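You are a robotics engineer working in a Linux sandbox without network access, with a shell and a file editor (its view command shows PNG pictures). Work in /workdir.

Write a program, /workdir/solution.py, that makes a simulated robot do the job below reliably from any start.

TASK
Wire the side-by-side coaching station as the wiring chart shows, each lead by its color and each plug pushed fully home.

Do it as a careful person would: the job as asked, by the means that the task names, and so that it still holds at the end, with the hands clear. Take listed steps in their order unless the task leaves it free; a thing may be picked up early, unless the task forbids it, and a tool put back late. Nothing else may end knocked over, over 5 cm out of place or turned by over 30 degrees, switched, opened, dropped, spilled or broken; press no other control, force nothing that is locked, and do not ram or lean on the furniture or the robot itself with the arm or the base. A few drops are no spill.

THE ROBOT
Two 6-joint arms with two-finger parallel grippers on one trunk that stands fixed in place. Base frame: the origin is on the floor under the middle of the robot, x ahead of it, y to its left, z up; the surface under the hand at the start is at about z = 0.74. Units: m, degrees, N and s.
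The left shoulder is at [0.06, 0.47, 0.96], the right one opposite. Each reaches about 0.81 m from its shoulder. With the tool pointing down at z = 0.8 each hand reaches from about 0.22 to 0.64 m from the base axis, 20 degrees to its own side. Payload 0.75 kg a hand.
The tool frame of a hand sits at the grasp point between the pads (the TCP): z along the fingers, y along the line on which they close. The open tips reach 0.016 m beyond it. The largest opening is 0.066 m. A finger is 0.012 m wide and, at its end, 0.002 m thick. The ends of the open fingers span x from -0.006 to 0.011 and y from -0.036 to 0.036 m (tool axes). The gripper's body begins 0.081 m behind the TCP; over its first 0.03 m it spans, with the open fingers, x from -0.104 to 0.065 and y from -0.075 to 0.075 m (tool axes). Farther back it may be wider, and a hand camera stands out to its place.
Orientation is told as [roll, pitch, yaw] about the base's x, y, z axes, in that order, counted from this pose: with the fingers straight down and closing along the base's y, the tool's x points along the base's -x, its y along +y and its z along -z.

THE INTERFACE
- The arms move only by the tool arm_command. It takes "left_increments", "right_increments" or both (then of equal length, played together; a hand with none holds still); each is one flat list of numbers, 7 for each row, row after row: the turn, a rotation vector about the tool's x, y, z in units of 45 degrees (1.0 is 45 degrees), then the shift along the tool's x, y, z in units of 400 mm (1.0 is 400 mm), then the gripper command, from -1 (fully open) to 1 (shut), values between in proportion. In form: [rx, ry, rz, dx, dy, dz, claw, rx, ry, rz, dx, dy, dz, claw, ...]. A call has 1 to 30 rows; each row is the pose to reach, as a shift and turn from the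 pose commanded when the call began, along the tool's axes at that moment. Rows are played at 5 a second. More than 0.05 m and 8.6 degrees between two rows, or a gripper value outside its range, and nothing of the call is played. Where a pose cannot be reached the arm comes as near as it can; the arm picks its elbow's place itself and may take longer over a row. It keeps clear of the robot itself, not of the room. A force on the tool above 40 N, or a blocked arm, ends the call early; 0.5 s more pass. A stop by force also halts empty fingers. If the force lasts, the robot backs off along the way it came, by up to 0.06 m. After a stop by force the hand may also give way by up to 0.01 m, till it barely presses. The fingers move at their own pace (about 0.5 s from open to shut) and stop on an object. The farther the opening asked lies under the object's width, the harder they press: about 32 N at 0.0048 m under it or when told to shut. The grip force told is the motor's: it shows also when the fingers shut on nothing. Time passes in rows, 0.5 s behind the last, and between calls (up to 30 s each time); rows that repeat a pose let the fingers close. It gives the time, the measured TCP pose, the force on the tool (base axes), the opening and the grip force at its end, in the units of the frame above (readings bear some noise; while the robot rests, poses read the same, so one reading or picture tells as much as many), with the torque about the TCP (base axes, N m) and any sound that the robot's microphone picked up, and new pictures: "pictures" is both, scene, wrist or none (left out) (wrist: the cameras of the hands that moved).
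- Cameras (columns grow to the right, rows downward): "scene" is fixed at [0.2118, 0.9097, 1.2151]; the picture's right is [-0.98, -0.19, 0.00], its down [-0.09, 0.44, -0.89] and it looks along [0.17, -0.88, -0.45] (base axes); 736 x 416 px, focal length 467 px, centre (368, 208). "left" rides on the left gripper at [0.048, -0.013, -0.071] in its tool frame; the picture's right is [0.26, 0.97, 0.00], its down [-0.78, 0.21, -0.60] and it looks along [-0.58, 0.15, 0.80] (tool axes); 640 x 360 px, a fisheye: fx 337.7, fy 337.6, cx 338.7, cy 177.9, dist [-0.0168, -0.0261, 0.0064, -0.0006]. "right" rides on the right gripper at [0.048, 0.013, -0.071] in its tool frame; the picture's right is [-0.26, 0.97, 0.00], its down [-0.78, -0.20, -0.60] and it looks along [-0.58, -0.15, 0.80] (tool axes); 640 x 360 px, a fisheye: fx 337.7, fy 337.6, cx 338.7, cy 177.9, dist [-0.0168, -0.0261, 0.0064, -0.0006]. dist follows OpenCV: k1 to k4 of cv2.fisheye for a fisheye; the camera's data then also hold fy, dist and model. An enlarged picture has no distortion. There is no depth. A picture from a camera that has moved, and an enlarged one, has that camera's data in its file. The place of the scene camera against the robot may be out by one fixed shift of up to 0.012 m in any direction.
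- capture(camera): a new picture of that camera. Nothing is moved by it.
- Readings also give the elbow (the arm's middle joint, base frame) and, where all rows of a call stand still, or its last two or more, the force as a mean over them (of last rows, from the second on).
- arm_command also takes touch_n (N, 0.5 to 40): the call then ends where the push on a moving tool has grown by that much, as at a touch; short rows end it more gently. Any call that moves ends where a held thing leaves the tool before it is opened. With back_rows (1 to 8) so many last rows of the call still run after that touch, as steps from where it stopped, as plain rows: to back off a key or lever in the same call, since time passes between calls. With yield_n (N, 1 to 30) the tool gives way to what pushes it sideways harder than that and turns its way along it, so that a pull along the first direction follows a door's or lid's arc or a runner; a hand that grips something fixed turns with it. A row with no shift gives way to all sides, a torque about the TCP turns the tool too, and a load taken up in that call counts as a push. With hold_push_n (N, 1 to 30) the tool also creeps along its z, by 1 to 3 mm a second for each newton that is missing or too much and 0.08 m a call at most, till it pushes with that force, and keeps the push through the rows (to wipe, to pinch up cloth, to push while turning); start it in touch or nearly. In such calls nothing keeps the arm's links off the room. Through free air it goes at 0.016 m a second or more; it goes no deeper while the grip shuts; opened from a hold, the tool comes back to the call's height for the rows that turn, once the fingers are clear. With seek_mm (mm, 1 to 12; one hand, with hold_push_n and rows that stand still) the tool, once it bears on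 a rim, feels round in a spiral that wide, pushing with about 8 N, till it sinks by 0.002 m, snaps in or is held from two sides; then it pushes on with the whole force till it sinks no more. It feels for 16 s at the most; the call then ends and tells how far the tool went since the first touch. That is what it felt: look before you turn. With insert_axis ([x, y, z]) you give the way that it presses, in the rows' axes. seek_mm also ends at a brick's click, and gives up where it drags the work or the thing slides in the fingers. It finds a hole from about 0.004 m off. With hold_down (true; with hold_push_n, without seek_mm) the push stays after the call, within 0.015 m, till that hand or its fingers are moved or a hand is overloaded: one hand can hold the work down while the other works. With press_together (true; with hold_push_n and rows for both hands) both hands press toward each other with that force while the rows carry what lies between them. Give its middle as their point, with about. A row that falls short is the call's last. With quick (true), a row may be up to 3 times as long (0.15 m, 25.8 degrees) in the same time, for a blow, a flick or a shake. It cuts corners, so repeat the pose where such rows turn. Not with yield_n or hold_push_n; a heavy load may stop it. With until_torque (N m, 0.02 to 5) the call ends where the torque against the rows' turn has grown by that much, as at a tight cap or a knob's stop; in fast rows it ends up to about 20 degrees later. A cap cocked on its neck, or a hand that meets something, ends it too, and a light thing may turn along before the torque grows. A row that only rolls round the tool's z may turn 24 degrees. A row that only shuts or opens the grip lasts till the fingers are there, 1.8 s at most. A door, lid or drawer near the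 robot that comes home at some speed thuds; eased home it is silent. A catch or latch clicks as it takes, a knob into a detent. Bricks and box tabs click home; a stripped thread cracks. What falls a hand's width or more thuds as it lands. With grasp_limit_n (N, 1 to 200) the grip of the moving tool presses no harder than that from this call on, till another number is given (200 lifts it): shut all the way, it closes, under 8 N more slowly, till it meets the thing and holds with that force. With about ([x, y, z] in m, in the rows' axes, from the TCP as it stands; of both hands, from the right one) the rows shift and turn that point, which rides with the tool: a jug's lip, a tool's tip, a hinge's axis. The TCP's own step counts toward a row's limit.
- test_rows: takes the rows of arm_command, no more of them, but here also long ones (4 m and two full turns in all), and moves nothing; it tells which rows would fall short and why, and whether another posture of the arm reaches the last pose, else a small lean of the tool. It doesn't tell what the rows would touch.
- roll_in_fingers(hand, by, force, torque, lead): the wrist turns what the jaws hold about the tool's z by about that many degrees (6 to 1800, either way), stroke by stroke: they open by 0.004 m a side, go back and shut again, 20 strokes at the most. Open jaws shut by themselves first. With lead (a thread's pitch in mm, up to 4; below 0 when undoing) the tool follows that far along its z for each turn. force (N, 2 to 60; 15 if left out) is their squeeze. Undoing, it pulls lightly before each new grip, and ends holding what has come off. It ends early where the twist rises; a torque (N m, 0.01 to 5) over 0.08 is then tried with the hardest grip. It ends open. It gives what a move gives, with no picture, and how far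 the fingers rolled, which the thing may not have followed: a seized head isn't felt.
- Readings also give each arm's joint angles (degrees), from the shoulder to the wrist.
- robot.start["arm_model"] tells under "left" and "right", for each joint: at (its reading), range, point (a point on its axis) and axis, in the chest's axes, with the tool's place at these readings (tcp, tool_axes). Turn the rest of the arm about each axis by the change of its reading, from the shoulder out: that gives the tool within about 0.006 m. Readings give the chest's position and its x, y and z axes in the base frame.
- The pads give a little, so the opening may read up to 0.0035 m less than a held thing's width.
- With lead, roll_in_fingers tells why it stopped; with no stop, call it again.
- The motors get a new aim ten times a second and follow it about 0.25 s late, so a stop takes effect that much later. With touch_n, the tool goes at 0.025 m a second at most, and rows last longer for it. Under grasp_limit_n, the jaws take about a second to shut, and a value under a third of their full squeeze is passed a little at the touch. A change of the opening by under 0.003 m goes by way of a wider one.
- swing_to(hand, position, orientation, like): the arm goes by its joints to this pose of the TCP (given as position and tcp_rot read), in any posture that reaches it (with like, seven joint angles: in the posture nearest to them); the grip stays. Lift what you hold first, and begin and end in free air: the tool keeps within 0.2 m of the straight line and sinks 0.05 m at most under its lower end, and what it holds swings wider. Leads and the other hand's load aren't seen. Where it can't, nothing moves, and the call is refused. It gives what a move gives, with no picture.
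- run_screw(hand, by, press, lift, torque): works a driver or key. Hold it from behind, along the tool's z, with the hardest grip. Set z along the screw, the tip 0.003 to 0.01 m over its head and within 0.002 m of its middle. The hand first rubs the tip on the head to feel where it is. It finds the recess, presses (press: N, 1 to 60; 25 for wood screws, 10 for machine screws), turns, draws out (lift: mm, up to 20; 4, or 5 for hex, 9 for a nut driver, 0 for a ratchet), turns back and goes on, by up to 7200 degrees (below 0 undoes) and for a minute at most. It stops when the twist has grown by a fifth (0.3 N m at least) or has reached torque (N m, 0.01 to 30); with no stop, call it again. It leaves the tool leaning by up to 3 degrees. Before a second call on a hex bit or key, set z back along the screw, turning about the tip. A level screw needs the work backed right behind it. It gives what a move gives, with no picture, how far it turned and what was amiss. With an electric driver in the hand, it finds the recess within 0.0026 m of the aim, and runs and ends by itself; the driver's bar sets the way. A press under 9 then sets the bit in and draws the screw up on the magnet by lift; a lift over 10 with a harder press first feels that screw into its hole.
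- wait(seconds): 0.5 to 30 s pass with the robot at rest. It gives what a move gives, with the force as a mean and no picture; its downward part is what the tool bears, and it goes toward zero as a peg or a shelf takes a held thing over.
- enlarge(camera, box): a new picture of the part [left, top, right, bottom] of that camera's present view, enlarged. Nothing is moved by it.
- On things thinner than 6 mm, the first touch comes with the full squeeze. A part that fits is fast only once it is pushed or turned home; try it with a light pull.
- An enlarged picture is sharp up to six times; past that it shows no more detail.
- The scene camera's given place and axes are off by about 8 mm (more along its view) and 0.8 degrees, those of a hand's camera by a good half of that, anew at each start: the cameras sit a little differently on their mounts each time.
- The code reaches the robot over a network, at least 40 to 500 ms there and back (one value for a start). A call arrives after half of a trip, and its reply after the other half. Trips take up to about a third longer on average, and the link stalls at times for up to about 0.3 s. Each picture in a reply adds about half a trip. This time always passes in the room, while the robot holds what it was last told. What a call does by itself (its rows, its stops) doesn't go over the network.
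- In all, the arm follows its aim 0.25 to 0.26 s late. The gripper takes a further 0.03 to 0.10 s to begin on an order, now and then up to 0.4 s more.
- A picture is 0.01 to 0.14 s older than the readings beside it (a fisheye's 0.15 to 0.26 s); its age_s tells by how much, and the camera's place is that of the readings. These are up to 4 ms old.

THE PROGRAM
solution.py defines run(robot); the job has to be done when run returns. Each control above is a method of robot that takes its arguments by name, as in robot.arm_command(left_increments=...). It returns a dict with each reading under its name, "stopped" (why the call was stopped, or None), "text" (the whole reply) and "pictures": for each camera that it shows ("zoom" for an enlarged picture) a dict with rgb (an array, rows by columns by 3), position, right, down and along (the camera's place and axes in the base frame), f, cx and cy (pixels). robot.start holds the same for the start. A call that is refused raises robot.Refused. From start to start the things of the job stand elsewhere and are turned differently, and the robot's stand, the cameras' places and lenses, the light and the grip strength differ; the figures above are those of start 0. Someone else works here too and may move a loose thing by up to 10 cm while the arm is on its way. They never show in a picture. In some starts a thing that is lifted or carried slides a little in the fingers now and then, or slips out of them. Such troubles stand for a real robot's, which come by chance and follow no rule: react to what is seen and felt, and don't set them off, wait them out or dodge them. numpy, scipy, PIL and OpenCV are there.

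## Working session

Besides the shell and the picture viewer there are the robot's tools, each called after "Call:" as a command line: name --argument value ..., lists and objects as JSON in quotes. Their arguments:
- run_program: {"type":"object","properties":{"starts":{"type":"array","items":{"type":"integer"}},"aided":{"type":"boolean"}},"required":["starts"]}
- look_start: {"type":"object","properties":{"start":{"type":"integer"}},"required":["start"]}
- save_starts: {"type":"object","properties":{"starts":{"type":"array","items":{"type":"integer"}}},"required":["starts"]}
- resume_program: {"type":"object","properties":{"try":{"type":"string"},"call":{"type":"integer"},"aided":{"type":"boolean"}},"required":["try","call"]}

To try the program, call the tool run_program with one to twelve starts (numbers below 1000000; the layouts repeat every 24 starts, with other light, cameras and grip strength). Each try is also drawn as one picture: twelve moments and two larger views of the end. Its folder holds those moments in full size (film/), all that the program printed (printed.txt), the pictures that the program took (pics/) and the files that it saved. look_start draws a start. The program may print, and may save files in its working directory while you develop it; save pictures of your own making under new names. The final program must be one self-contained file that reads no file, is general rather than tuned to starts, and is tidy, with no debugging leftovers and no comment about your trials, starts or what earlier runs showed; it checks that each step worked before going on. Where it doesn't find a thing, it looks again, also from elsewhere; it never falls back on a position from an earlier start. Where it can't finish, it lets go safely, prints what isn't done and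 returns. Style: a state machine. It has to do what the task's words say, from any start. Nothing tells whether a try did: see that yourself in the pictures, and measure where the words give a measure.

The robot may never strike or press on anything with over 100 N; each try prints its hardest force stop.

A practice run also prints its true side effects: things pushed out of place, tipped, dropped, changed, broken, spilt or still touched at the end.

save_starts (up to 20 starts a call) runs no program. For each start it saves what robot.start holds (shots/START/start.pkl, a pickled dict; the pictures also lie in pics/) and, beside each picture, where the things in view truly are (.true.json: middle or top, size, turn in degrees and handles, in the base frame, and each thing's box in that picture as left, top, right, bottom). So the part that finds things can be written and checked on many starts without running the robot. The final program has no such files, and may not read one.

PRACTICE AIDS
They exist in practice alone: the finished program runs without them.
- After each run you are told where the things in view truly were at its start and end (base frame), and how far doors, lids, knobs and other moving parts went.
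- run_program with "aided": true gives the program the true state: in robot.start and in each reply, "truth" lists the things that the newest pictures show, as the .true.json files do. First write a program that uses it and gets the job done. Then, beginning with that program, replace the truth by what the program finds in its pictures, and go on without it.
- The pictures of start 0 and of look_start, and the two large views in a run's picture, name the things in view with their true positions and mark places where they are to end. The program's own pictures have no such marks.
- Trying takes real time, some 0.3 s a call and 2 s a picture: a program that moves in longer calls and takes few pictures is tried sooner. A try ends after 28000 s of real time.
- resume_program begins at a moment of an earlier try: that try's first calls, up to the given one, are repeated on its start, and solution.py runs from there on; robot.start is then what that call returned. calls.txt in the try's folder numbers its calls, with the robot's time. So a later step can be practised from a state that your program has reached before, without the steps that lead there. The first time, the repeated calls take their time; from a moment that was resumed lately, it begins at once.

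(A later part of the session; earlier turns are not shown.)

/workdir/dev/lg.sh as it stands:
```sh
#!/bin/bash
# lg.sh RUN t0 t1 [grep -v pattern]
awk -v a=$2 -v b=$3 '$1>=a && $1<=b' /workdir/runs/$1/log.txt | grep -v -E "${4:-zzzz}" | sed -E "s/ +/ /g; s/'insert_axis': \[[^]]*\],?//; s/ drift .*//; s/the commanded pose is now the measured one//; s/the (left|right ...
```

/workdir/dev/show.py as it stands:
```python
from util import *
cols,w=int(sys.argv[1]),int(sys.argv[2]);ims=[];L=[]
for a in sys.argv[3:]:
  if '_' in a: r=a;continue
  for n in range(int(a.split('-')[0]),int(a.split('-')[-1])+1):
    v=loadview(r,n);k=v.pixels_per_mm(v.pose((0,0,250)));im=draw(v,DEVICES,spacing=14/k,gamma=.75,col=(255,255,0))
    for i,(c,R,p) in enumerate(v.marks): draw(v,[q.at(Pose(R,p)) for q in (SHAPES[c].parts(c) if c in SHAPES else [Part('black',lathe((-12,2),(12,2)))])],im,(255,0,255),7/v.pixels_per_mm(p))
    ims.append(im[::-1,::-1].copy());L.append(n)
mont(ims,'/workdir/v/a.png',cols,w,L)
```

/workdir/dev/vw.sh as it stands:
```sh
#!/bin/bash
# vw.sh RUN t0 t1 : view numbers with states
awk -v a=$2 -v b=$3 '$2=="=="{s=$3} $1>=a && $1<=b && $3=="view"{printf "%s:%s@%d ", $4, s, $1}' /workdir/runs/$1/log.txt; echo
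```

View /workdir/v/a.png

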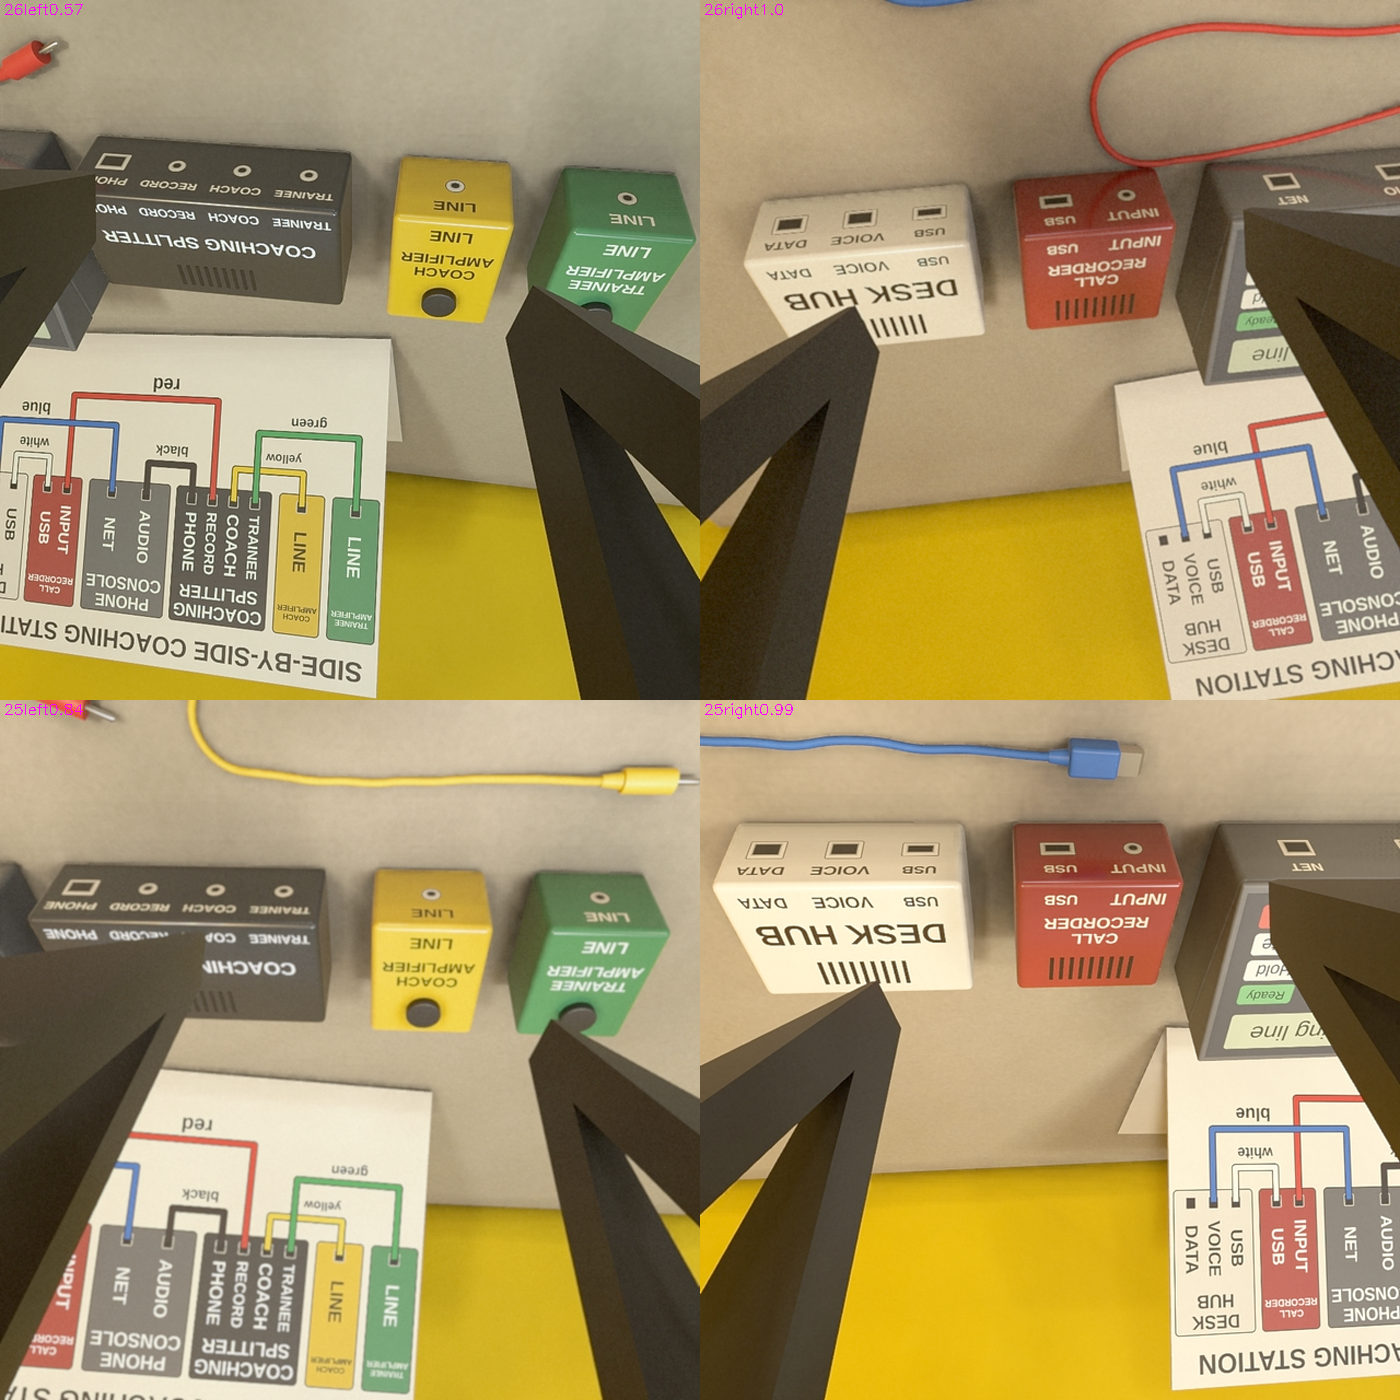

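```bash
cd /workdir/dev; sed -n 55,118p ../src/50_kin.py; python ins.py 014_start25 014_start28
```

```text
                            (points[2] + 3 * points[4]) / 4, tool((0, 0, -140)), tool((-20, 0, -95))])
        weights = np.triu(np.broadcast_to(LINK_WEIGHTS, (6, 6)))
        levers = (weights @ middles - weights.sum(axis=1)[:, None] * points) / 1000
        return np.sum(np.cross(levers, -Z) * jacobian[:3].T, axis=1)


def twists(axes, points, focus):
    """The turn, and the shift at `focus`, per turn about each of these axes."""
    return np.c_[axes, np.cross(axes, focus - points)].T


class Calibration:
    """Where the tool truly is in the station's frame, learnt from views of the devices.

    The unknowns come in sixes: a step of the base, the joints' zeros, their sag per N m, a step of the tool.
    """
    DOUBTS = np.r_[spread((0.08, 0.08, 2), (15, 15, 3)), np.radians([0.01, 0.7, 0.7, 2, 2.3, 3]),
                   np.radians([0.01, 0.04, 0.15, 0.3, 0.5, 1]), spread(0.35, 0.7)]
    USUAL_SAG = np.radians([0, 0, 0.13, 0.8, 0.5, 0])
    SCATTER = spread(0.12, 0.5)

    def __init__(self, linkage, base, mount):
        self.linkage, self.first_base, self.mount = linkage, base, mount
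        self.values, self.covariance, self.sightings = np.zeros(24), np.diag(self.DOUBTS ** 2), []

    @property
    def base(self):
        return Pose().moved(self.values[:6]) @ self.first_base

    def bend(self, q):
        return self.values[6:12] + (self.USUAL_SAG + self.values[12:18]) * self.linkage.weight_torques(q)

    def tool(self, q):
        return self.base @ self.linkage.forward(q + self.bend(q))[0].moved(self.values[18:])

    def joints(self, tool, near):
        """The joint readings, near these, at which the tool has this pose, and by how many mm they miss."""
        q, miss = self.linkage.inverse(self.base.inv @ tool @ Pose().moved(self.values[18:]).inv, near)
        return q - self.bend(q - self.bend(q)), miss

    def slopes(self, q, focus):
        """The tool's turn, and shift at `focus`, per change of each unknown."""
        tool, points, jacobian = self.linkage.forward(q + self.values[6:12])
        tool, joints = self.base @ tool, twists(jacobian[:3].T @ self.base.R.T, self.base(points), focus)
        return np.hstack([twists(np.eye(3), 0, focus), np.eye(6)[:, 3:], joints, joints * self.linkage.weight_torques(q),
                          twists(tool.R.T, tool.p, focus), np.eye(6)[:, 3:] @ tool.R])

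    def doubt(self, q, focus):
        slopes = self.slopes(q, focus)
        return np.sqrt(np.diag(slopes @ self.covariance @ slopes.T) + self.SCATTER ** 2)

    def learn(self, q, camera, focus, covariance):
        trust = np.linalg.inv(4 * covariance + np.diag(self.SCATTER ** 2))
        self.sightings.append((q, camera @ self.mount.inv, Pose(p=focus), trust))
        for tolerance in (1e6, 1e3, 30, 30) if len(self.sightings) < 8 else (30,):
            normal, pull = np.diag(self.DOUBTS ** -2), -self.values / self.DOUBTS ** 2
            for q, seen, frame, trust in self.sightings:
                miss, slopes = frame.step_to(seen @ self.tool(q).inv @ frame), self.slopes(q, frame.p)
                weighted = slopes.T @ trust / (1 + miss @ trust @ miss / tolerance)
                normal, pull = normal + weighted @ slopes, pull + weighted @ miss
            self.covariance = np.linalg.inv(normal)
            self.values = self.values + self.covariance @ pull



##### 014_start25
  70 yell COAC L [-53 376 6] 90 l22 r-12 |h0.82 p-0 x-0.0 5s/13.1 SNAP it sank and be <search>
 115 yell LINE L [-96 358 6] 95 l22 r0 |h0.80 p-1 x0.1 8s/6.8 SNAP it sank and be
 152 blue VOIC R [-37 -211 6] 87 l22 r-22 |h0.62 p-1 x-0.2 4s/10.3 SNAP it sank and be <search>
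 194 blue NET R [-91 -228 6] 48 l22 r0 |h0.66 p-0 x-0.8 6s/6.7 SNAP it sank and be
 228 red INPU R [-90 82 6] 66 l38 r0  !!(234.5) it does not lie as it was seen <search>
 244 red INPU R [-135 101 6] 67 l30 r0  !!(254.8) it does not lie as it was seen
 255 red INPU R [-102 56 6] 67 l30 r0 |h0.63 p-3 x-0.4 4s/6.4 SNAP it sank and be <search>
 294 red RECO L [-146 79 6] 68 l22 r-12 |h0.85 p-0 x-0.1 6s/6.8 SNAP it sank and be <search>
 364 blac PHON L [-199 -14 6] 50 l30 r-22  !!(383.5) something else is between the fingers <search>
 415 blac PHON L [-201 -12 6] 54 l30 r-22  !!(432.1) something else is between the fingers <search>
 479 blac AUDI R [-296 -53 6] -93 l30 r0  !!(489.1) it does not lie as it was seen <search>
 498 blac PHON L [-239 6 6] 57 l30 r-12 |h0.64 p-0 x0.2 6s/6.5 SNAP it sank and be <search>
 543 blac AUDI R [-165 4 6] 22 l38 r0 |h0.06 p-2 x0.4 4s/18.7 it sank and be 18s/1.3|h0.08 p-5 x-2.1 !!(602.9) the plug does not go in as it is held <put_down> <search>
 615 blac AUDI R [-64 5 6] 88 l38 r-12  !!(630.7) the plug is not held by its sides <put_down>
 642 gree TRAI L [-113 480 6] 61 l22 r0 |h0.75 p-1 x-0.1 3s/12.7 SNAP it sank and be <search>
 680 gree LINE L [-156 497 6] 75 l22 r0 |h0.79 p-1 x-0.2 10s/7.1 SNAP it sank and be
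 718 whit USB R [-180 -206 5] 66 l22 r0  <put_down> <search>
 781 whit USB R [-144 -232 8] -0 l22 r0  <put_down> <search>
 810 whit USB R [-121 -199 8] 1 l22 r0  <put_down> <search>
 844 whit USB R [-117 -259 5] -14 l22 r-12 |h0.45 p1 x-2.2 10s/6.9 SNAP it sank and be <search>
 883 whit USB R [-180 -108 5] 67 l22 r0 |h0.50 p1 x0.1 4s/6.2 SNAP it sank and be <search> !!(965.3) no loose plug is in sight
 970 blac None cord R [-119 -68 2] -44 l22 r0  <put_down> <search>
1030 blac AUDI R [-183 -124 6] 62 l30 r0  !!(1034.7) it does not lie as it was seen <search>
1074 blac AUDI R [-183 -127 6] 47 l30 r12  !!(1089.1) the plug is not held by its sides <put_down> <search>
 end 1106.8

##### 014_start28
  71 gree TRAI L [-53 260 6] 99 l22 r-12 |h0.76 p-1 x-0.5 4s/6.6 SNAP it sank and be <search>
 111 gree LINE L [-100 245 6] 76 l16 r0 |h0.59 p-0 x-0.4 3s/9.4 it sank and be 9s/6.4 SNAP it sank and be
 150 blue VOIC R [-48 -201 6] 60 l22 r0 |h0.59 p0 x-0.3 7s/6.5 SNAP it sank and be <search>
 191 blue NET R [-83 -191 6] 66 l38 r0 |h0.67 p0 x-0.8 4s/9.9 SNAP it sank and be
 223 red INPU R [-34 -27 6] 76 l30 r-30 |h0.72 p-0 x0.0 10s/8.5 SNAP it sank and be <search>
 268 red RECO L [-91 -57 6] 58 l22 r-22 |h0.79 p-0 x0.1 7s/6.9 SNAP it sank and be
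 305 yell COAC L [-63 445 6] 124 l16 r-12 |h0.73 p-0 x0.3 4s/6.9 SNAP it sank and be <search>
 344 yell LINE L [-246 405 6] 155 l22 r12 |h0.53 p-0 x0.3 4s/6.7 SNAP it sank and be
 383 blac AUDI L [-153 -0 6] 92 l22 r-12  !!(389.4) it does not lie as it was seen
 389 blac AUDI L [-139 2 6] 76 l30 r-12 |h0.56 p0 x0.2 4s/6.5 SNAP it sank and be <search>
 453 blac PHON R [-295 -284 6] 92 l22 r12  !!(457.7) it does not lie as it was seen <search>
 497 blac PHON L [-205 33 6] 78 l22 r0 |h0.63 p0 x0.1 9s/7.1 SNAP it sank and be <search>
 542 whit USB R [-222 -235 8] 84 l22 r0  !!(554.4) the fingers shut on nothing <search>
 582 whit USB R [-216 -234 5] 81 l22 r0  !!(592.4) the fingers shut on nothing <search>
 628 whit USB R [-217 -240 8] 88 l22 r12 |h0.38 p-1 x-0.0 8s/9.4 SNAP it sank and be <search> !!(668.1) a plug cannot be gripped where it lies
 672 whit None cord R [-235 -277 2] 88 l22 r0  <put_down> <search>
 698 whit USB R [-180 -309 5] 109 l22 r-12 |h0.62 p-3 x-1.2 18s/3.8|h0.67 p2 x1.7 18s/4.0 19s/9.8 it sank and be|h0.34 p-7 x1.9 !!(792.3) the plug does not go in as it is held <put_down> <search>
 804 whit USB R [-53 -236 5] -14 l22 r0  !!(816.8) the plug is not held by its sides <put_down> <search>
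 833 whit USB R [-104 -262 5] 34 l22 r0 |h0.23 p0 x2.2 13s/11.0 it sank and be|h0.35 p-20 x-4.0 !!(869.4) the plug does not go in as it is held <put_down> <search>
 880 whit USB R [-94 -207 5] 4 l22 r0  !!(884.8) it does not lie as it was seen
 885 whit USB R [-84 -206 8] 179 l22 r12  B !!(889.1) it does not lie as it was seen <search>
 893 whit USB R [-94 -207 5] 3 l30 r0  !!(898.0) it does not lie as it was seen
 898 whit USB R [-89 -206 8] 179 l16 r-12  !!(907.3) it does not lie as it was seen <search>
 940 whit USB R [-99 -205 5] 10 l22 r0  !!(945.8) it does not lie as it was seen !!(945.8) a plug cannot be gripped where it lies
 950 whit None cord R [-130 -217 2] 42 l0 r0  <put_down> <search>
 974 whit USB R [-71 -276 5] 28 l16 r0  !!(987.1) the plug is not held by its sides <put_down> <search>
 998 whit USB R [-69 -240 5] -7 l22 r0  !!(1010.7) the plug is not held by its sides <put_down>
 end 1047.7
```

```bash
cd /workdir/dev; python ins.py 014_start29 014_start44
```

```text
##### 014_start29
  67 yell COAC L [-107 358 6] 77 l22 r0 |h0.70 p-0 x-0.1 6s/7.0 SNAP it sank and be <search>
 105 yell LINE L [-153 358 6] 79 l16 r0 |h0.68 p-2 x-0.2 9s/7.2 SNAP it sank and be
 139 blue VOIC R [-36 -231 6] 72 l22 r-12 |h0.63 p-3 x-0.3 4s/6.7 SNAP it sank and be <search>
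 173 blue NET R [-83 -218 6] 73 l22 r0 |h0.19 p-3 x4.2 10s/9.7 it sank and be|h0.30 p-3 x6.4 !!(210.9) the plug does not go in as it is held <put_down> <search>
 222 blue NET R [-65 -296 6] -8 l22 r0 |h0.70 p0 x-0.3 4s/9.3 SNAP it sank and be
 253 red INPU R [-71 -11 6] 113 l22 r-12 |h0.65 p-1 x-0.1 10s/7.5 SNAP it sank and be <search>
 294 red RECO L [-117 -35 6] 99 l16 r0 |h0.69 p-0 x-0.1 4s/6.7 SNAP it sank and be
 327 gree LINE L [-235 273 6] 97 l16 r12  !!(332.5) it does not lie as it was seen
 332 gree TRAI L [-189 280 6] 96 l22 r0 |h0.70 p-1 x-0.5 5s/7.2 SNAP it sank and be <search>
 365 gree LINE L [-239 267 6] 89 l16 r12 |h0.65 p-0 x-0.3 4s/6.7 SNAP it sank and be
 396 blac PHON L [-231 59 6] 98 l22 r12  !!(401.4) it does not lie as it was seen <search>
 429 blac AUDI L [-264 86 6] 98 l22 r30  !!(448.5) the plug is not held by its sides <put_down> <search>
 475 blac AUDI L [-94 94 6] 102 l22 r12  !!(492.5) the plug is not held by its sides <put_down> <search>
 526 blac AUDI L [-125 66 6] 92 l16 r0  !!(542.5) something else is between the fingers <search>
 553 whit USB R [-256 -253 8] 90 l22 r22  <put_down> <search>
 616 whit USB R [-75 -291 8] -10 l22 r0 |h0.45 p3 x-0.4 4s/9.1 SNAP it sank and be <search>
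 652 whit USB R [-163 -199 5] 128 l22 r0  <put_down> <search> !!(697.8) no loose plug is in sight
 702 whit None cord R [-77 -312 2] -84 l22 r0  <put_down> <search>
 734 whit USB R [-183 -278 5] 123 l22 r0  !!(739.8) it does not lie as it was seen <search>
 746 whit USB R [-183 -278 5] 123 l22 r12  !!(763.7) the plug is not held by its sides <put_down> <search> !!(782.3) a plug cannot be gripped where it lies
 789 whit None cord R [-50 -202 2] -27 l38 r0  !!(802.4) the fingers shut on nothing <search>
 809 whit USB R [-162 -312 8] 105 l16 r0  !!(814.8) it does not lie as it was seen <search>
 850 whit USB R [-164 -310 8] -75 l16 r0  !!(858.4) it does not lie as it was seen
 858 whit USB R [-162 -311 8] 108 l30 r0  !!(866.9) it does not lie as it was seen <search> !!(904.4) a plug cannot be gripped where it lies <search> !!(940.3) no loose plug is in sight
 946 whit None cord R [-141 -330 2] -99 l22 r0  <put_down> <search>
 991 whit USB R [-154 -439 8] -121 l22 r0  !!(1007.3) the plug is not held by its sides <put_down> <search>
1045 blac AUDI L [-124 67 6] 96 l30 r0  !!(1060.2) something else is between the fingers <search> !!(1092.8) a plug cannot be gripped where it lies
1102 blac None cord L [-182 17 2] -3 l0 r0 
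 end 1108.2

##### 014_start44
  66 yell COAC L [15 450 6] 59 l16 r-22 |h0.76 p0 x0.1 7s/8.1 SNAP it sank and be <search>
 105 yell LINE L [-30 468 6] 55 l22 r0 |h0.80 p-0 x-0.1 4s/7.2 SNAP it sank and be
 133 red INPU R [-30 -33 6] 78 l22 r-22 |h0.76 p-1 x0.1 13s/11.4 SNAP it sank and be <search>
 181 red RECO R [-102 -94 6] 72 l22 r0  <put_down> <search>
 208 red RECO L [-115 77 6] 71 l22 r0 |h0.77 p-0 x0.0 4s/6.9 SNAP it sank and be
 240 blue VOIC R [-62 -232 6] 81 l16 r0 |h0.63 p-1 x-0.6 4s/6.7 SNAP it sank and be <search>
 276 blue NET R [-113 -229 6] 57 l22 r12 |h0.69 p-3 x-0.9 4s/6.5 SNAP it sank and be
 304 blac PHON L [-218 106 6] 57 l22 r0 |h0.57 p-3 x-0.3 18s/18.6 it sank and be|h0.30 p-11 x-5.2 !!(347.6) the plug does not go in as it is held <put_down> <search>
 380 blac PHON L [-105 137 6] 63 l22 r0 |h0.62 p-0 x0.1 9s/7.3 SNAP it sank and be <search>
 422 blac AUDI R [-27 28 6] -53 l22 r30 |h0.71 p-0 x0.2 5s/8.0 SNAP it sank and be <search>
 464 gree TRAI L [-202 349 6] 75 l22 r0 |h0.75 p-1 x-0.4 5s/7.5 SNAP it sank and be <search>
 503 gree LINE L [-247 357 6] 85 l22 r0  !!(514.8) something else is between the fingers <search> !!(537.8) no loose plug is in sight
 541 gree None cord L [-211 118 2] -158 l22 r0  <put_down> <search> !!(581.8) no loose plug is in sight
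 585 gree None cord L [-93 315 2] 143 l0 r12  !!(597.2) it does not lie as it was seen <search>
 611 gree LINE L [-235 515 6] 117 l22 r0 |h0.75 p-1 x-0.3 3s/12.8 SNAP it sank and be
 643 whit USB R [-227 -183 8] 73 l22 r12 |h0.53 p-2 x2.2 6s/7.1 SNAP it sank and be <search>
 680 whit USB R [-164 -184 5] 123 l22 r0 |h0.46 p-1 x0.3 17s/3.1|h0.51 p-2 x0.7 18s/9.9 it sank and be|h0.45 p-1 x-1.4 12s/5.2 it sank and be|h0.33 p7 x-0.2 !!(765.5) the plug does not go in as it is held <put_down> <search>
 775 whit USB R [-78 -257 8] 33 l16 r0  !!(787.1) the fingers shut on nothing <search>
 795 whit USB R [-55 -282 8] -53 l22 r12  !!(811.3) the plug is not held by its sides <put_down> <search>
 830 whit USB R [-129 -387 8] -32 l16 r0  !!(836.3) it does not lie as it was seen <search>
 857 whit USB R [-127 -384 5] -49 l16 r0  !!(861.7) it does not lie as it was seen <search> !!(881.6) a plug cannot be gripped where it lies
 886 whit None cord R [-152 -355 2] -51 l22 r0  !!(898.2) it does not lie as it was seen <search>
 921 whit USB R [-130 -384 8] -40 l22 r0  !!(928.5) it does not lie as it was seen <search> !!(951.2) no loose plug is in sight
 956 whit None cord R [-142 -335 2] -122 l22 r-12  !!(965.7) it does not lie as it was seen <search> !!(990.5) no loose plug is in sight
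 995 whit None cord R [-145 -398 2] -33 l38 r-12  <put_down> <search>
1026 whit USB R [-201 -151 5] -95 l22 r0  <put_down> <search>
1058 whit USB R [-153 -272 5] -108 l22 r0  !!(1065.1) it does not lie as it was seen <search>
1072 whit USB R [-153 -272 5] -109 l22 r-12  !!(1078.7) it does not lie as it was seen <search> !!(1085.0) a plug cannot be gripped where it lies <search>
1093 whit USB R [-160 -270 5] -98 l22 r0  !!(1102.8) it does not lie as it was seen
 end 1107.7
```

```bash
cd /workdir/dev; ./lg.sh 014_start28 698 793 "located|  go|plug "; ./vw.sh 014_start28 698 793
```

```text
 701.6 #335 r [-179.5 -326.6 72.6] F [-0.3 0.5 1.5] gap 43.8 
 701.6 #336 view 84 r f 610.1
 701.6 pose hover [-181.6 -302.34 4.7 ] [ -0.35 0.26 108.45]
 701.6 TRUTH hover [0.402, -0.226, 0.745] err [ 6.05 -2.73 1.47] yaw 18.0 tilt 90 [0.74, 0.75]
 701.6 hindrance 0.02 -15.5 pitch 0.38 covered False
 701.6 == take white recorder USB 2.9
 704.1 #337 r [-178.2 -317.4 46. ] F [-3.2 -1.6 1.1] gap 28.9 
 705.0 #338 r [-179.2 -318.5 41.1] F [ 1.5 -0.2 0.9] gap 28.9 
 706.2 #339 r [-179.6 -319.8 22.5] F [0.4 0.4 1.9] gap 28.9 
 707.3 #340 r [-180.1 -320.3 21.5] F [-0.2 0. 1.6] gap 18.9 
 708.2 #341 r [-179.3 -320.2 21. ] F [-8.3 -7.5 10.6] gap 19.8 
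 710.0 #342 r [-178.4 -319.2 21. ] F [-4.6 -3.3 5.1] gap 15.9 
 710.0 pose gripped [-180.68 -302.09 4.72] [ -8.61 -11.29 107.96]
 710.0 TRUTH gripped [0.402, -0.225, 0.745] err [ 5.15 -1.98 1.47] yaw 19.0 tilt 90 [0.74, 0.75]
 710.0 aloft 1.08 15.9
 710.0 == lift white recorder USB 2.9
 711.9 #343 r [-181.6 -331.8 70.8] F [ 3.6 2.4 -1.9] gap 15.2 
 711.9 #344 view 85 r f 614.3
 711.9 fits [0.2 0.09 0.19 0.44 0.11]
 711.9 lifted 0.44 [ 0.02 25.19 0.1 3.44 -0.05 -3.26]
 711.9 pose lifted [-184.29 -311.24 51.36] [-31.88 6.07 103.52]
 711.9 TRUTH lifted [0.4, -0.237, 0.795] err [ 8.24 -5.73 -0.8 ] yaw 19.0 tilt 90 [0.789, 0.8]
 711.9 == carry white recorder USB 2.9
 719.2 #345 r [ -56.3 -233.1 33. ] F [-2.5 -2.7 1.5] gap 15.2 
 719.2 == align white recorder USB 2.9
 719.2 #346 view 86 r f 586.6
 719.2 learn right [0.15 0.21 0.18 0.83 0.65 0.64] [ 0. 0.01 -0.01 -0.67 0.45 0.48]
 719.2 in hand 0.62 [ 0. -3.24 -0.58 -1.2 -0. 0.36]
 719.2 pose align [ -31.36 -232.85 24.51] [-0.72 -2.93 -1.13]
 719.2 TRUTH align [0.534, -0.144, 0.76] err [ 5.93 -3.99 -2.58] yaw -87.0 tilt 115 [0.745, 0.775]
 721.1 #347 r [ -46.4 -232.8 36.8] F [-0.4 -0.5 -2.1] gap 15.2 
 722.3 #348 r [ -41.2 -233.1 36.5] F [-3.2 -3.9 1.9] gap 15.2 
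 723.2 #349 r [ -36.1 -230. 37.1] F [-3.4 -2.8 1.6] gap 15.2 
 723.2 pose before [ -11.65 -229.2 27.24] [0.12 0.08 0.2 ]
 723.2 TRUTH before [0.553, -0.141, 0.763] err [ 5.27 -4.43 -3.03] yaw -86.0 tilt 112 [0.75, 0.777]
 723.2 == insert white recorder USB 2.9
 741.0 #350 r [ -25.6 -229.1 31.3] F [-11.2 -3.8 -2.1] gap 15.0 {'hold_push_n': 19, 'seek_mm': 1.5, } went: [0.0038, 0.0004, -0.0035]
 741.9 #351 r [ -25.6 -229. 31.3] F [-8.3 0.9 -5.1] gap 15.0 
 742.8 #352 r [ -25.7 -228.9 31.3] F [-3.1 3.6 -7.2] gap 15.0 
 742.8 pose pushed [ -0.96 -229.57 19.98] [-1.09 2.44 -1.85]
 742.8 TRUTH pushed [0.562, -0.141, 0.758] err [ 3.55 -4.6 -1.33] yaw -91.0 tilt 118 [0.743, 0.773]
 742.8 #353 view 87 r f 1027.6
 745.2 #354 r [ -47.1 -228.6 59.2] F [ 2.9 4.5 -3.4] gap 15.0 
 745.2 == align white recorder USB 2.9
 745.2 #355 view 88 r f 552.5
 745.2 learn right [0.14 0.17 0.17 0.71 0.57 0.55] [-0. -0.14 0.15 -0.02 -0.34 -0.46]
 745.2 in hand 0.67 [ 0. 2.01 0. 1.68 -0.24 1.2 ]
 745.2 pose align [ -20.45 -229.58 49.51] [-0.07 2.25 -1.41]
 745.2 TRUTH align [0.541, -0.14, 0.786] err [ 2.09 -3.4 -2.76] yaw -91.0 tilt 120 [0.77, 0.802]
 747.4 #356 r [ -47.3 -230. 37.9] F [ 1.4 -0.5 1.2] gap 15.0 
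 748.3 #357 r [ -43.4 -230.3 36.6] F [-3. -3. 1.4] gap 15.0 
 749.3 #358 r [ -38.7 -231.2 36.4] F [-2.6 -3.6 2.2] gap 15.0 
 750.4 #359 r [ -47.4 -231.1 36.6] F [ 4.1 3.4 -3.3] gap 15.0 
 751.5 #360 r [ -43.8 -230.1 37. ] F [-4.4 -3. 2.4] gap 15.0 
 752.6 #361 r [ -37.9 -229. 36.4] F [-3.4 -2.1 2.6] gap 15.0 
 752.6 pose before [ -10.69 -229.3 27.75] [-0.07 0.13 -0.09]
 752.6 TRUTH before [0.551, -0.14, 0.764] err [ 2.34 -3.41 -2.5 ] yaw -90.0 tilt 122 [0.747, 0.78]
 752.6 == insert white recorder USB 2.9
 770.5 #362 r [ -24.1 -227.6 37.2] F [-14.6 -4.5 -2.2] gap 15.0 {'hold_push_n': 19, 'seek_mm': 1.5, } went: [0.004, -0.0003, 0.0024]
 771.5 #363 r [ -23.6 -227.1 37.4] F [-7.3 0.2 1.4] gap 15.0 
 771.5 pose pushed [ 3.13 -227.13 28.03] [-0.56 2.64 -0.14]
 771.5 TRUTH pushed [0.563, -0.138, 0.765] err [ 0.51 -3.66 -2.39] yaw -90.0 tilt 133 [0.746, 0.784]
 789.7 #364 r [ -14.2 -225.5 36.5] F [-1.9 0.3 3.5] gap 15.0 {'hold_push_n': 24, 'seek_mm': 4, } went: [0.0098, 0.0013, -0.0004] | stopped in row 6 (right hand): it sank and bears again, or is held from two sides; 
 789.7 pose pushed [ 12.24 -224.8 26.47] [-0.32 4.16 1.42]
 789.7 TRUTH pushed [0.57, -0.136, 0.764] err [-1.61 -3.66 -2.18] yaw -89.0 tilt 158 [0.742, 0.787]
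 789.7 #365 view 89 r f 909.5
 792.3 #366 r [ -55. -230.8 39.1] F [ 4.1 3.2 -1. ] gap 15.0 
 792.3 == align white recorder USB 2.9
 792.3 #367 view 90 r f 597.1
 792.3 learn right [0.14 0.17 0.16 0.66 0.58 0.56] [-0.01 0.02 0.03 -0.75 0.36 0.57]
 792.3 in hand 0.34 [-0. -6.61 -1.11 1.93 -0.54 2.76]
 792.3 pose align [ -26.64 -230.8 34.32] [ 0.24 -6.62 -1.07]
 792.3 TRUTH align [0.53, -0.142, 0.767] err [-2.86 -4.01 -4.42] yaw -90.0 tilt 162 [0.744, 0.79]
 792.3 == put_down white recorder USB 3.9bash: ./vw.sh: Permission denied
```

```bash
cd /workdir/dev; chmod +x *.sh; python show.py 4 400 014_start28 84-90 014_start44 $(./vw.sh 014_start44 680 735 | sed -E 's/:[a-z_]+@[0-9]+//g'); ./lg.sh 014_start44 680 735 "located|  go|plug |#|learn|pose"
```

```text
 680.4 == choose_grasp white recorder USB 0
 680.4 grasp right [-164.62 -184.3 5. ] 123.11 lean 22.0 roll 0.0 False -2.21
 680.4 == approach white hub USB 0
 683.9 TRUTH hover [0.366, -0.197, 0.745] err [ 4.54 1.55 -4.18] yaw 33.0 tilt 90 [0.74, 0.75]
 683.9 hindrance 0.0 -15.5 pitch 24.25 covered True
 683.9 == take white hub USB 0
 692.2 TRUTH gripped [0.367, -0.197, 0.745] err [ 4.24 1.27 -3.96] yaw 32.0 tilt 90 [0.74, 0.75]
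 692.2 aloft 0 15.0
 692.2 == lift white hub USB 0
 694.7 fits [ 0.06 0.12 -0.2 0.08 0.15]
 694.7 lifted 0.12 [ -0.08 -13.11 0.67 2.24 0.33 3.54]
 694.7 TRUTH lifted [0.384, -0.23, 0.794] err [ 5.24 -0.13 -3.51] yaw 32.0 tilt 90 [0.789, 0.799]
 694.7 == carry white hub USB 0
 701.6 == align white hub USB 0
 701.6 in hand 0.46 [-0. -0.75 -3.23 0.31 0.1 -0.54]
 701.6 TRUTH align [0.488, -0.315, 0.764] err [ 8.22 -1.71 -1.78] yaw -90.0 tilt 114 [0.75, 0.778]
 704.8 TRUTH before [0.508, -0.314, 0.766] err [ 8.61 -0.63 -1.43] yaw -86.0 tilt 114 [0.752, 0.779]
 704.8 == insert white hub USB 0
 722.9 TRUTH pushed [0.511, -0.314, 0.765] err [ 7.97 -1.74 -0.94] yaw -88.0 tilt 122 [0.749, 0.781]
 724.8 == align white hub USB 0
 724.8 in hand 0.51 [-0. -2.37 -0.74 0.65 -0. 0.52]
 724.8 TRUTH align [0.495, -0.313, 0.781] err [ 7.38 -1.85 -0.25] yaw -88.0 tilt 125 [0.764, 0.798]
 728.3 TRUTH before [0.506, -0.316, 0.766] err [ 7.02 -2.11 -0.64] yaw -87.0 tilt 123 [0.75, 0.782]
 728.3 == insert white hub USB 0
```

View /workdir/v/a.png

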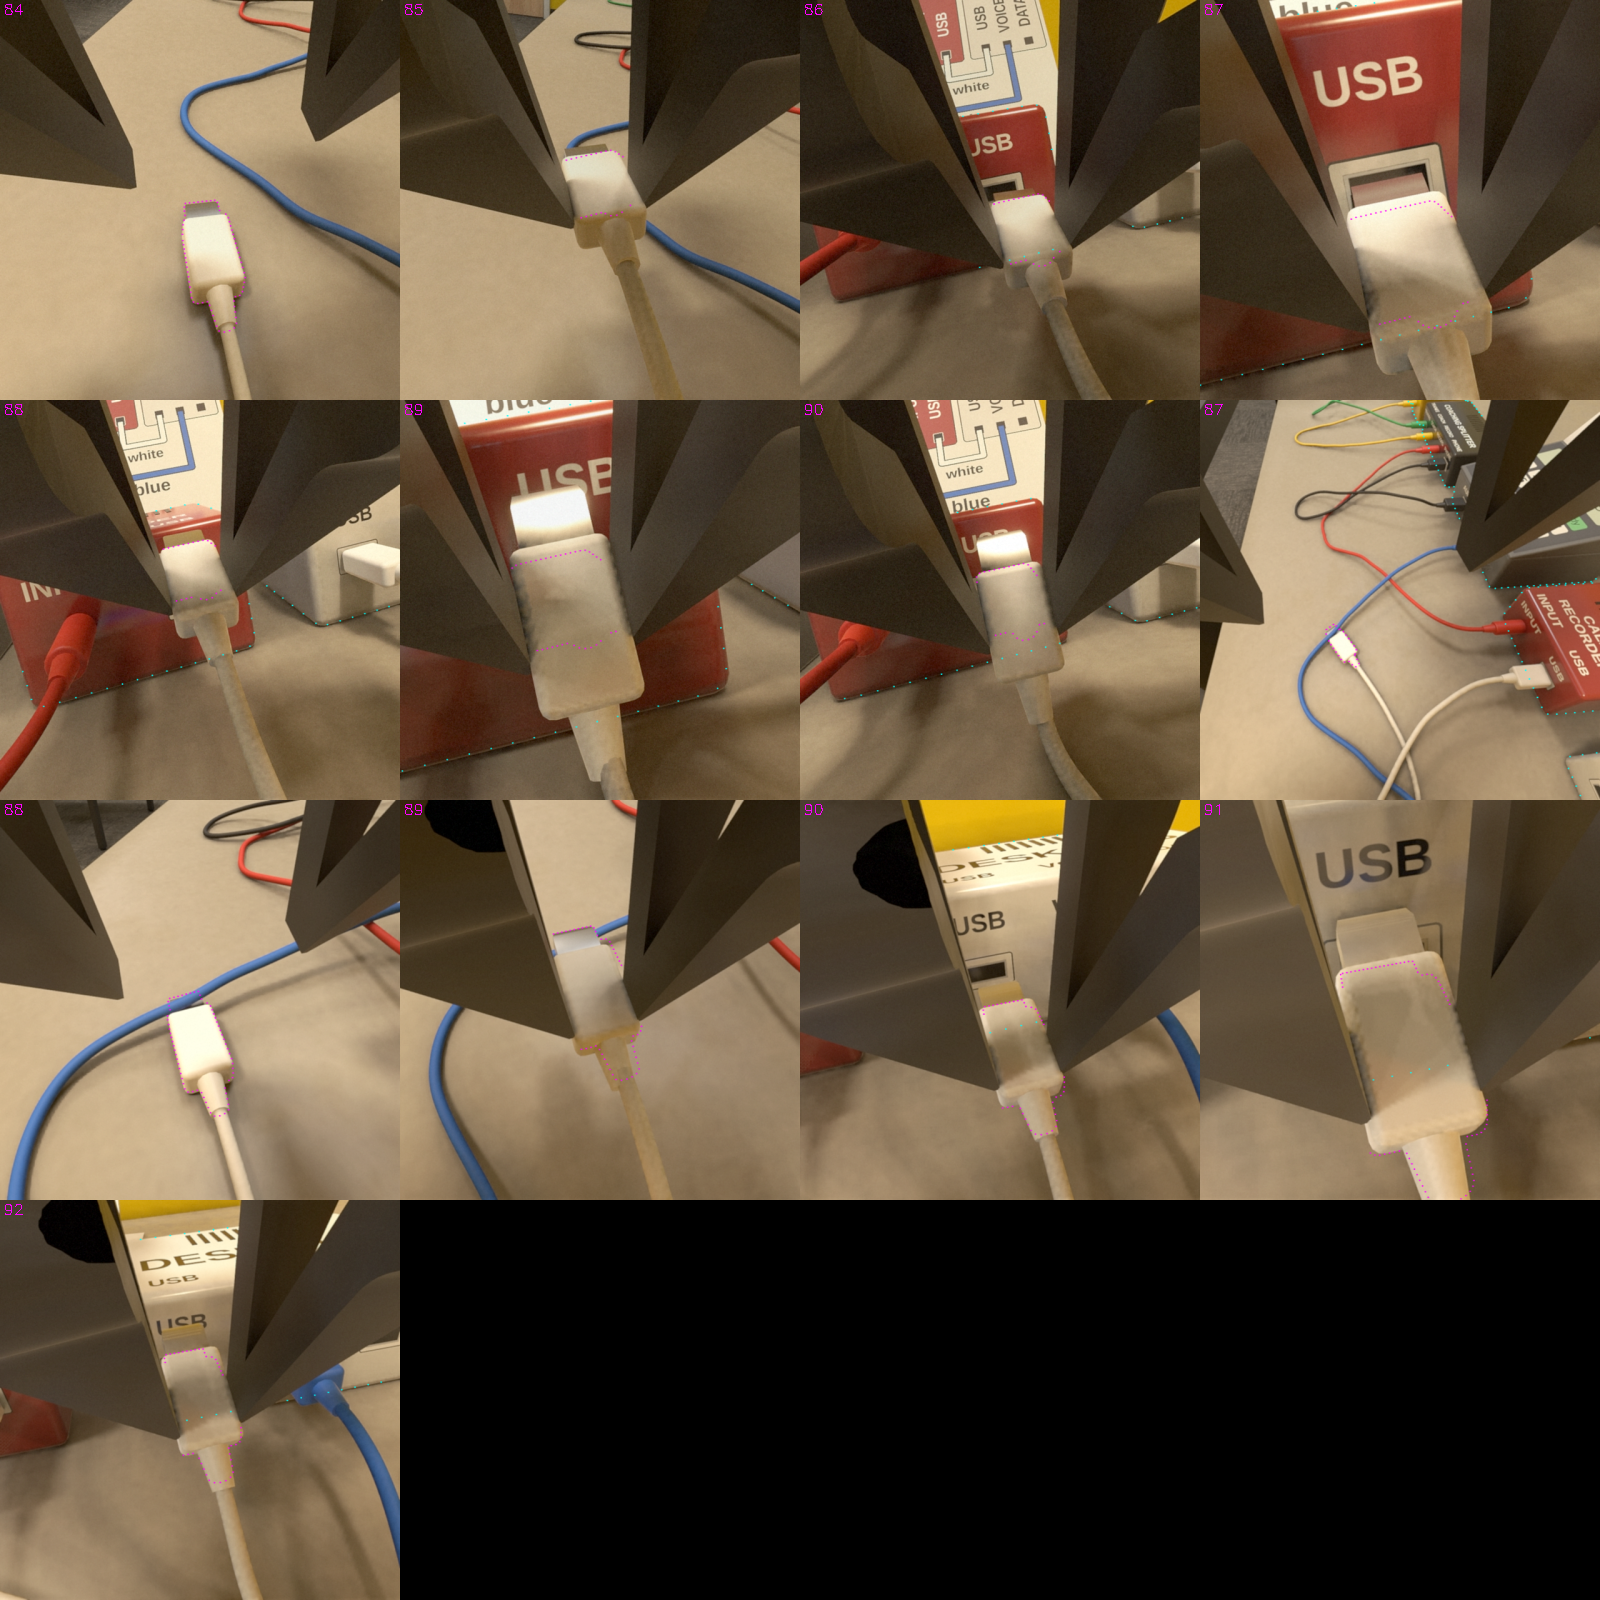

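```bash
cd /workdir/dev; cat > pit.py <<'E'
import sys,re,glob,numpy as np
from scipy.spatial.transform import Rotation as R
for d in sorted(glob.glob('/workdir/runs/'+sys.argv[1])):
  rec=None;out=[]
  for l in open(d+'/log.txt'):
    b=l[7:].split()
    if not b: continue
    if b[:2]==['==','approach']: rec=dict(t=l[:6],c=b[2],cord=b[3]=='None');out.append(rec)
    if b[0]=='pose' and b[1] in('hover','lifted','align','gripped') and b[1] not in rec:
      v=[float(x) for x in re.findall(r'-?\d+\.\d*(?:e-?\d+)?',l[7:])];m=R.from_rotvec(v[3:6],degrees=True).as_matrix();rec[b[1]]=[round(-np.degrees(np.arcsin(m[2,0]))),'S'*int(abs(m[2,1])>.7)]
    if b[0]=='TRUTH' and b[1] in rec and len(rec[b[1]])==2:
      e=[float(x) for x in l.split('err [')[1].split(']')[0].split()]
      if np.linalg.norm(e)<25: rec[b[1]]+=[90-int(l.split('tilt ')[1].split()[0]) if 'tilt None' not in l else 90, round(1000*(eval(l[l.rindex('['):])[1]-eval(l[l.rindex('['):])[0]))]
      else: rec[b[1]]+=[0,-1]
    if b[0]=='!!' and rec and 'f' not in rec: rec['f']=' '.join(b[1:])[-18:]
    if b[0]=='aloft': rec['gap']=b[2]
  n=0
  for r in out:
    if r['cord']: continue
    big=any(abs(r[k][0])>6 or r[k][1] or (len(r[k])>2 and (abs(r[k][2])>6 or r[k][3]<0)) for k in('hover','gripped','lifted','align') if k in r)
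    if big: print(d[-2:],r['t'],r['c'],*[k[0]+':'+'/'.join(map(str,r[k])).replace('//','/') for k in('hover','gripped','lifted','align') if k in r],r.get('gap',''),r.get('f',''))
    else: n+=1
  print(d[-2:],'plain',n)
E
python pit.py '014*'
```

```text
25  542.8 black h:24/0/13 g:24/0/14 l:41/-1/13 a:-1/-24/32 13.9 o in as it is held
25  615.1 black h:0/-15/27 g:0/-12/27 11.9  held by its sides
25  718.1 white h:0/0/10 g:0/0/10 l:23/0/11 14.9 
25  781.1 white h:0/-1/10 g:0/1/11 l:23/-2/11 14.9 
25  810.1 white h:0/-3/13 g:-1/-2/11 l:25/-2/12 14.9 
25 1030.0 black h:0/-9/23  lie as it was seen
25 1074.3 black h:0/-9/23 g:0/-5/21 11.9  held by its sides
25 plain 16
26  418.2 blue h:24/ g:24/ l:7/ a:0/ 13.9 
26  590.9 black h:10/7/20 g:10/4/17 l:21/4/16 a:2/-6/18 13.9 o in as it is held
26  641.4 black h:10/13/24 g:10/12/23 l:21/12/23 a:3/2/15 13.9 o in as it is held
26  962.8 white h:0/0/10 g:0/-1/11 l:22/-1/10 14.8 
26 1008.6 white h:10/4/14 g:10/4/14 l:7/4/13 a:-5/-6/14 14.8 e plug is in sight
26 plain 16
28  628.3 white h:0/0/10 g:0/0/11 l:23/0/11 a:0/-1/13 15.2 pped where it lies
28  697.9 white h:0/0/10 g:0/0/10 l:25/0/11 a:-3/-25/30 15.9 o in as it is held
28  803.8 white h:0/-28/38 g:0/-19/30 8.8  held by its sides
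28  833.1 white h:0/-28/37 g:0/-28/37 l:-10/-29/37 a:1/-27/37 15.5 o in as it is held
28  973.6 white h:10/-26/35 g:10/-25/34 17.2  held by its sides
28  997.6 white h:0/S/-27/38 g:0/-22/33 9.1  held by its sides
28 plain 19
29  474.8 black h:0/10/27 g:0/-3/20 11.9  held by its sides
29  526.0 black h:24/0/20 g:24/0/20 18.5 etween the fingers
29  552.8 white h:0/0/10 g:0/0/10 l:26/0/13 16.2 
29  652.3 white h:0/-2/11 g:0/-2/12 l:31/-2/12 14.9 e plug is in sight
29  746.5 white h:0/S/0/18 g:0/0/18 8.9  held by its sides
29  991.2 white h:0/S/0/16 g:0/1/17 8.9  held by its sides
29 plain 18
30  604.8 black h:17/11/23 g:17/9/23 l:12/9/23 a:0/-3/17 13.9 
30  695.4 white h:24/0/10 g:25/-1/11 l:27/0/11 a:-5/-27/29 14.8 o in as it is held
30  813.4 white h:0/0/10 g:1/0/10 l:24/0/11 a:0/-23/27 14.8 o in as it is held
30 plain 16
31  225.3 red h:0/0/12 g:0/0/15 l:8/0/15 a:-1/1/13 9.9  not in its socket
31  754.9 white h:0/0/10 g:0/0/10 l:24/0/10 15.0 
31  786.3 white h:0/2/11 g:0/0/13 l:23/0/13 15.0 
31  867.2 white h:10/7/15 g:10/3/15 l:3/3/16 a:1/-7/16 15.0 
31 plain 17
33  507.4 black h:0/0/13 g:0/0/13 l:14/0/13 a:0/-14/24 13.9 
33 plain 13
35  376.1 white h:0/0/10 g:0/0/11 l:22/0/12 15.4 
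35 plain 13
37  525.7 white h:0/0/10 g:0/0/10 l:25/0/11 14.8 
37 plain 16
38  142.3 blue h:0/ g:0/ l:0/ a:-10/ 14.0 
38  688.6 white h:0/0/10 g:0/1/11 l:8/0/10 a:0/-8/16 15.0 
38 plain 15
41  157.0 blue h:0/0/-1 g:0/0/-1 l:-2/0/-1 a:0/0/-1 13.9 
41  192.4 blue h:0/0/13 g:0/-1/18 l:22/-1/17 a:-1/-23/32 13.9 o in as it is held
41 plain 14
44  680.4 white h:24/0/10 g:24/0/10 l:11/0/10 a:0/-24/28 15.0 o in as it is held
44  775.2 white h:-3/S/0/-1 g:-4/0/-1 3.0 rs shut on nothing
44  794.6 white h:0/S/-10/25 g:0/0/17 9.0  held by its sides
44 1025.7 white h:24/18/26 g:24/19/25 l:48/19/25 15.0 
44 plain 20
```

```bash
cd /workdir/dev; ./lg.sh 014_start28 542 555 "located|plug |learn|pose" | cut -c1-170;  ./lg.sh 014_start28 582 593 "located|plug |learn|pose"| cut -c1-170; ./vw.sh 014_start28 530 640; ./vw.sh 014_start25 330 640;  ./vw.sh 014_start29 173 212; ./vw.sh 014_start29 396 553
```

```text
 542.4 #258 r [-141.9 -248.5 209. ] F [-4.4 -3.5 -1.2] gap 65.7   [-0.37 -0.94 -0.26 0.15 -0.34 -0.16] [-3.61 0.53 -9.39]
 542.4 #259 view 64 r f 451.3
 542.4 == choose_grasp white splitter PHONE 0
 542.4 grasp right [-222.41 -235.37 8. ] 84.55 lean 22.0 roll 0.0 False 1.17
 542.4 == approach white hub USB 0
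 548.6 #260 r [-222.3 -251.8 65.9] F [1.4 0.3 1.6] gap 43.6   [ 0.3 -0.25 -0.05 0.25 0.14 0.04] [ 1.45 -2.46 -2.12]
 548.6 #261 view 65 r f 599.6
 548.6 TRUTH hover [0.341, -0.142, 0.745] err [ 7.61 -3.13 1.26] yaw -10.0 tilt 90 [0.74, 0.75]
 548.6 hindrance 0.03 -15.5 pitch 0.36 covered False
 548.6 == take white hub USB 0
 551.0 #262 r [-238.4 -234. 41.4] F [0.4 0.3 1.4] gap 28.6   [ 0.36 -0.34 0.5 -0.34 -0.63 0.8 ] [ 1.69 0.03 -0.57]
 552.2 #263 r [-238.2 -231.8 27.8] F [-2.9 -3.7 18.3] gap 28.1   [-0.08 0.6 0.12 0.24 0.05 -0.11] [1.88 2.16 4.83]
 553.2 #264 r [-236.3 -232. 27.5] F [-3.5 -5.5 20.1] gap 22.7   [ 0.08 1.32 0. 0.73 -0.03 -0.47] [3.8 2. 9.52]
 554.4 TRUTH gripped [0.347, -0.141, 0.745] err [ 9.77 -6.4 0.24] yaw -10.0 tilt 90 [0.74, 0.75]
 554.4 aloft 9.52 0.0
 554.4 !! the fingers shut on nothing
 554.4 == let_go white hub USB 1.0

 582.1 #278 r [-164.7 -528.1 218.4] F [-4. -0.3 -0.3] gap 66.0   [-0.12 0.25 -0.29 -0.17 -0.25 -0.09] [-2.52 1.08 -0. ]
 582.1 #279 view 70 r f 461.8
 582.1 == choose_grasp white hub USB 1.0
 582.1 grasp right [-216.24 -234.71 5. ] 81.3 lean 22.0 roll 0.0 False 2.0
 582.1 == approach white hub USB 1.0
 586.1 #280 r [-217. -252.9 64.3] F [0.7 1.5 1.5] gap 43.9   [ 0.3 -0.48 0.04 0.73 0.13 -0.16] [ 1.58 -3.19 -3.76]
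 586.1 #281 view 71 r f 611.7
 586.1 TRUTH hover [0.346, -0.142, 0.745] err [ 6.91 -2.38 1.28] yaw -12.0 tilt 90 [0.74, 0.75]
 586.1 hindrance 0.04 -15.5 pitch 0.41 covered False
 586.1 == take white hub USB 1.0
 588.5 #282 r [-235.8 -234.2 39.9] F [1.3 0.3 1.8] gap 29.0   [-0.21 -0.28 -0.03 0.11 0.2 -0.22] [-1.29 0.32 -2.13]
 589.7 #283 r [-234.3 -233.3 27.8] F [-5.6 -6. 11.9] gap 28.6   [-0.18 0.75 -0.1 0.83 -0.07 -0.71] [0.27 1.19 4.82]
 591.1 #284 r [-231.1 -232.3 27.8] F [-6.7 -7.7 17.3] gap 22.0   [-0.1 1.35 0.15 2.08 -0.21 -2.45] [3.39 2.17 9.78]
 592.4 #285 r [-229.8 -230.1 28.1] F [-2.8 -3.8 14. ] gap 0.0 
 592.4 TRUTH gripped [0.356, -0.142, 0.745] err [11.76 -7.14 0.89] yaw -11.0 tilt 90 [0.74, 0.75]
 592.4 aloft 9.78 0.0
 592.4 !! the fingers shut on nothing
 592.4 == let_go white hub USB 2.0
64:search@542 65:approach@548 66:search@561 67:search@565 68:search@569 69:search@576 70:search@582 71:approach@586 72:search@600 73:search@604 74:search@608 75:search@618 76:search@628 77:approach@633 
42:search@333 43:search@337 44:search@345 45:search@355 46:search@363 47:approach@373 48:search@391 49:search@395 50:search@402 51:search@409 52:search@415 53:approach@422 54:search@441 55:search@447 56:search@457 57:search@467 58:search@478 59:approach@489 60:search@498 61:approach@508 62:lift@519 63:align@524 64:search@542 65:approach@552 66:lift@563 67:align@566 68:insert@600 69:align@602 70:search@615 71:approach@619 
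28:search@173 29:approach@179 30:lift@191 31:align@196 32:insert@209 33:align@210 
53:approach@401 54:search@409 55:search@412 56:search@416 57:search@420 58:search@428 59:approach@438 60:search@474 61:approach@482 62:search@506 63:search@509 64:search@513 65:search@518 66:search@526 67:approach@535 68:search@552 
```

```bash
cd /workdir/dev; ./lg.sh 014_start28 548 555 | grep -E "pose|plug " | cut -c1-170; python show.py 4 400 014_start28 64 65 71 77 014_start25 46 47 53 61 64-67 014_start29 29-32
```

```text
 548.6 plug white [-239.49 -230.12 5. ] 79.67 0.54 False
 548.6 pose hover [-237.22 -217.33 4.7 ] [-0.27 0.29 80.27]
 554.4 pose gripped [-233.35 -213.09 5.97] [ 0. -1.09 80.18]
```

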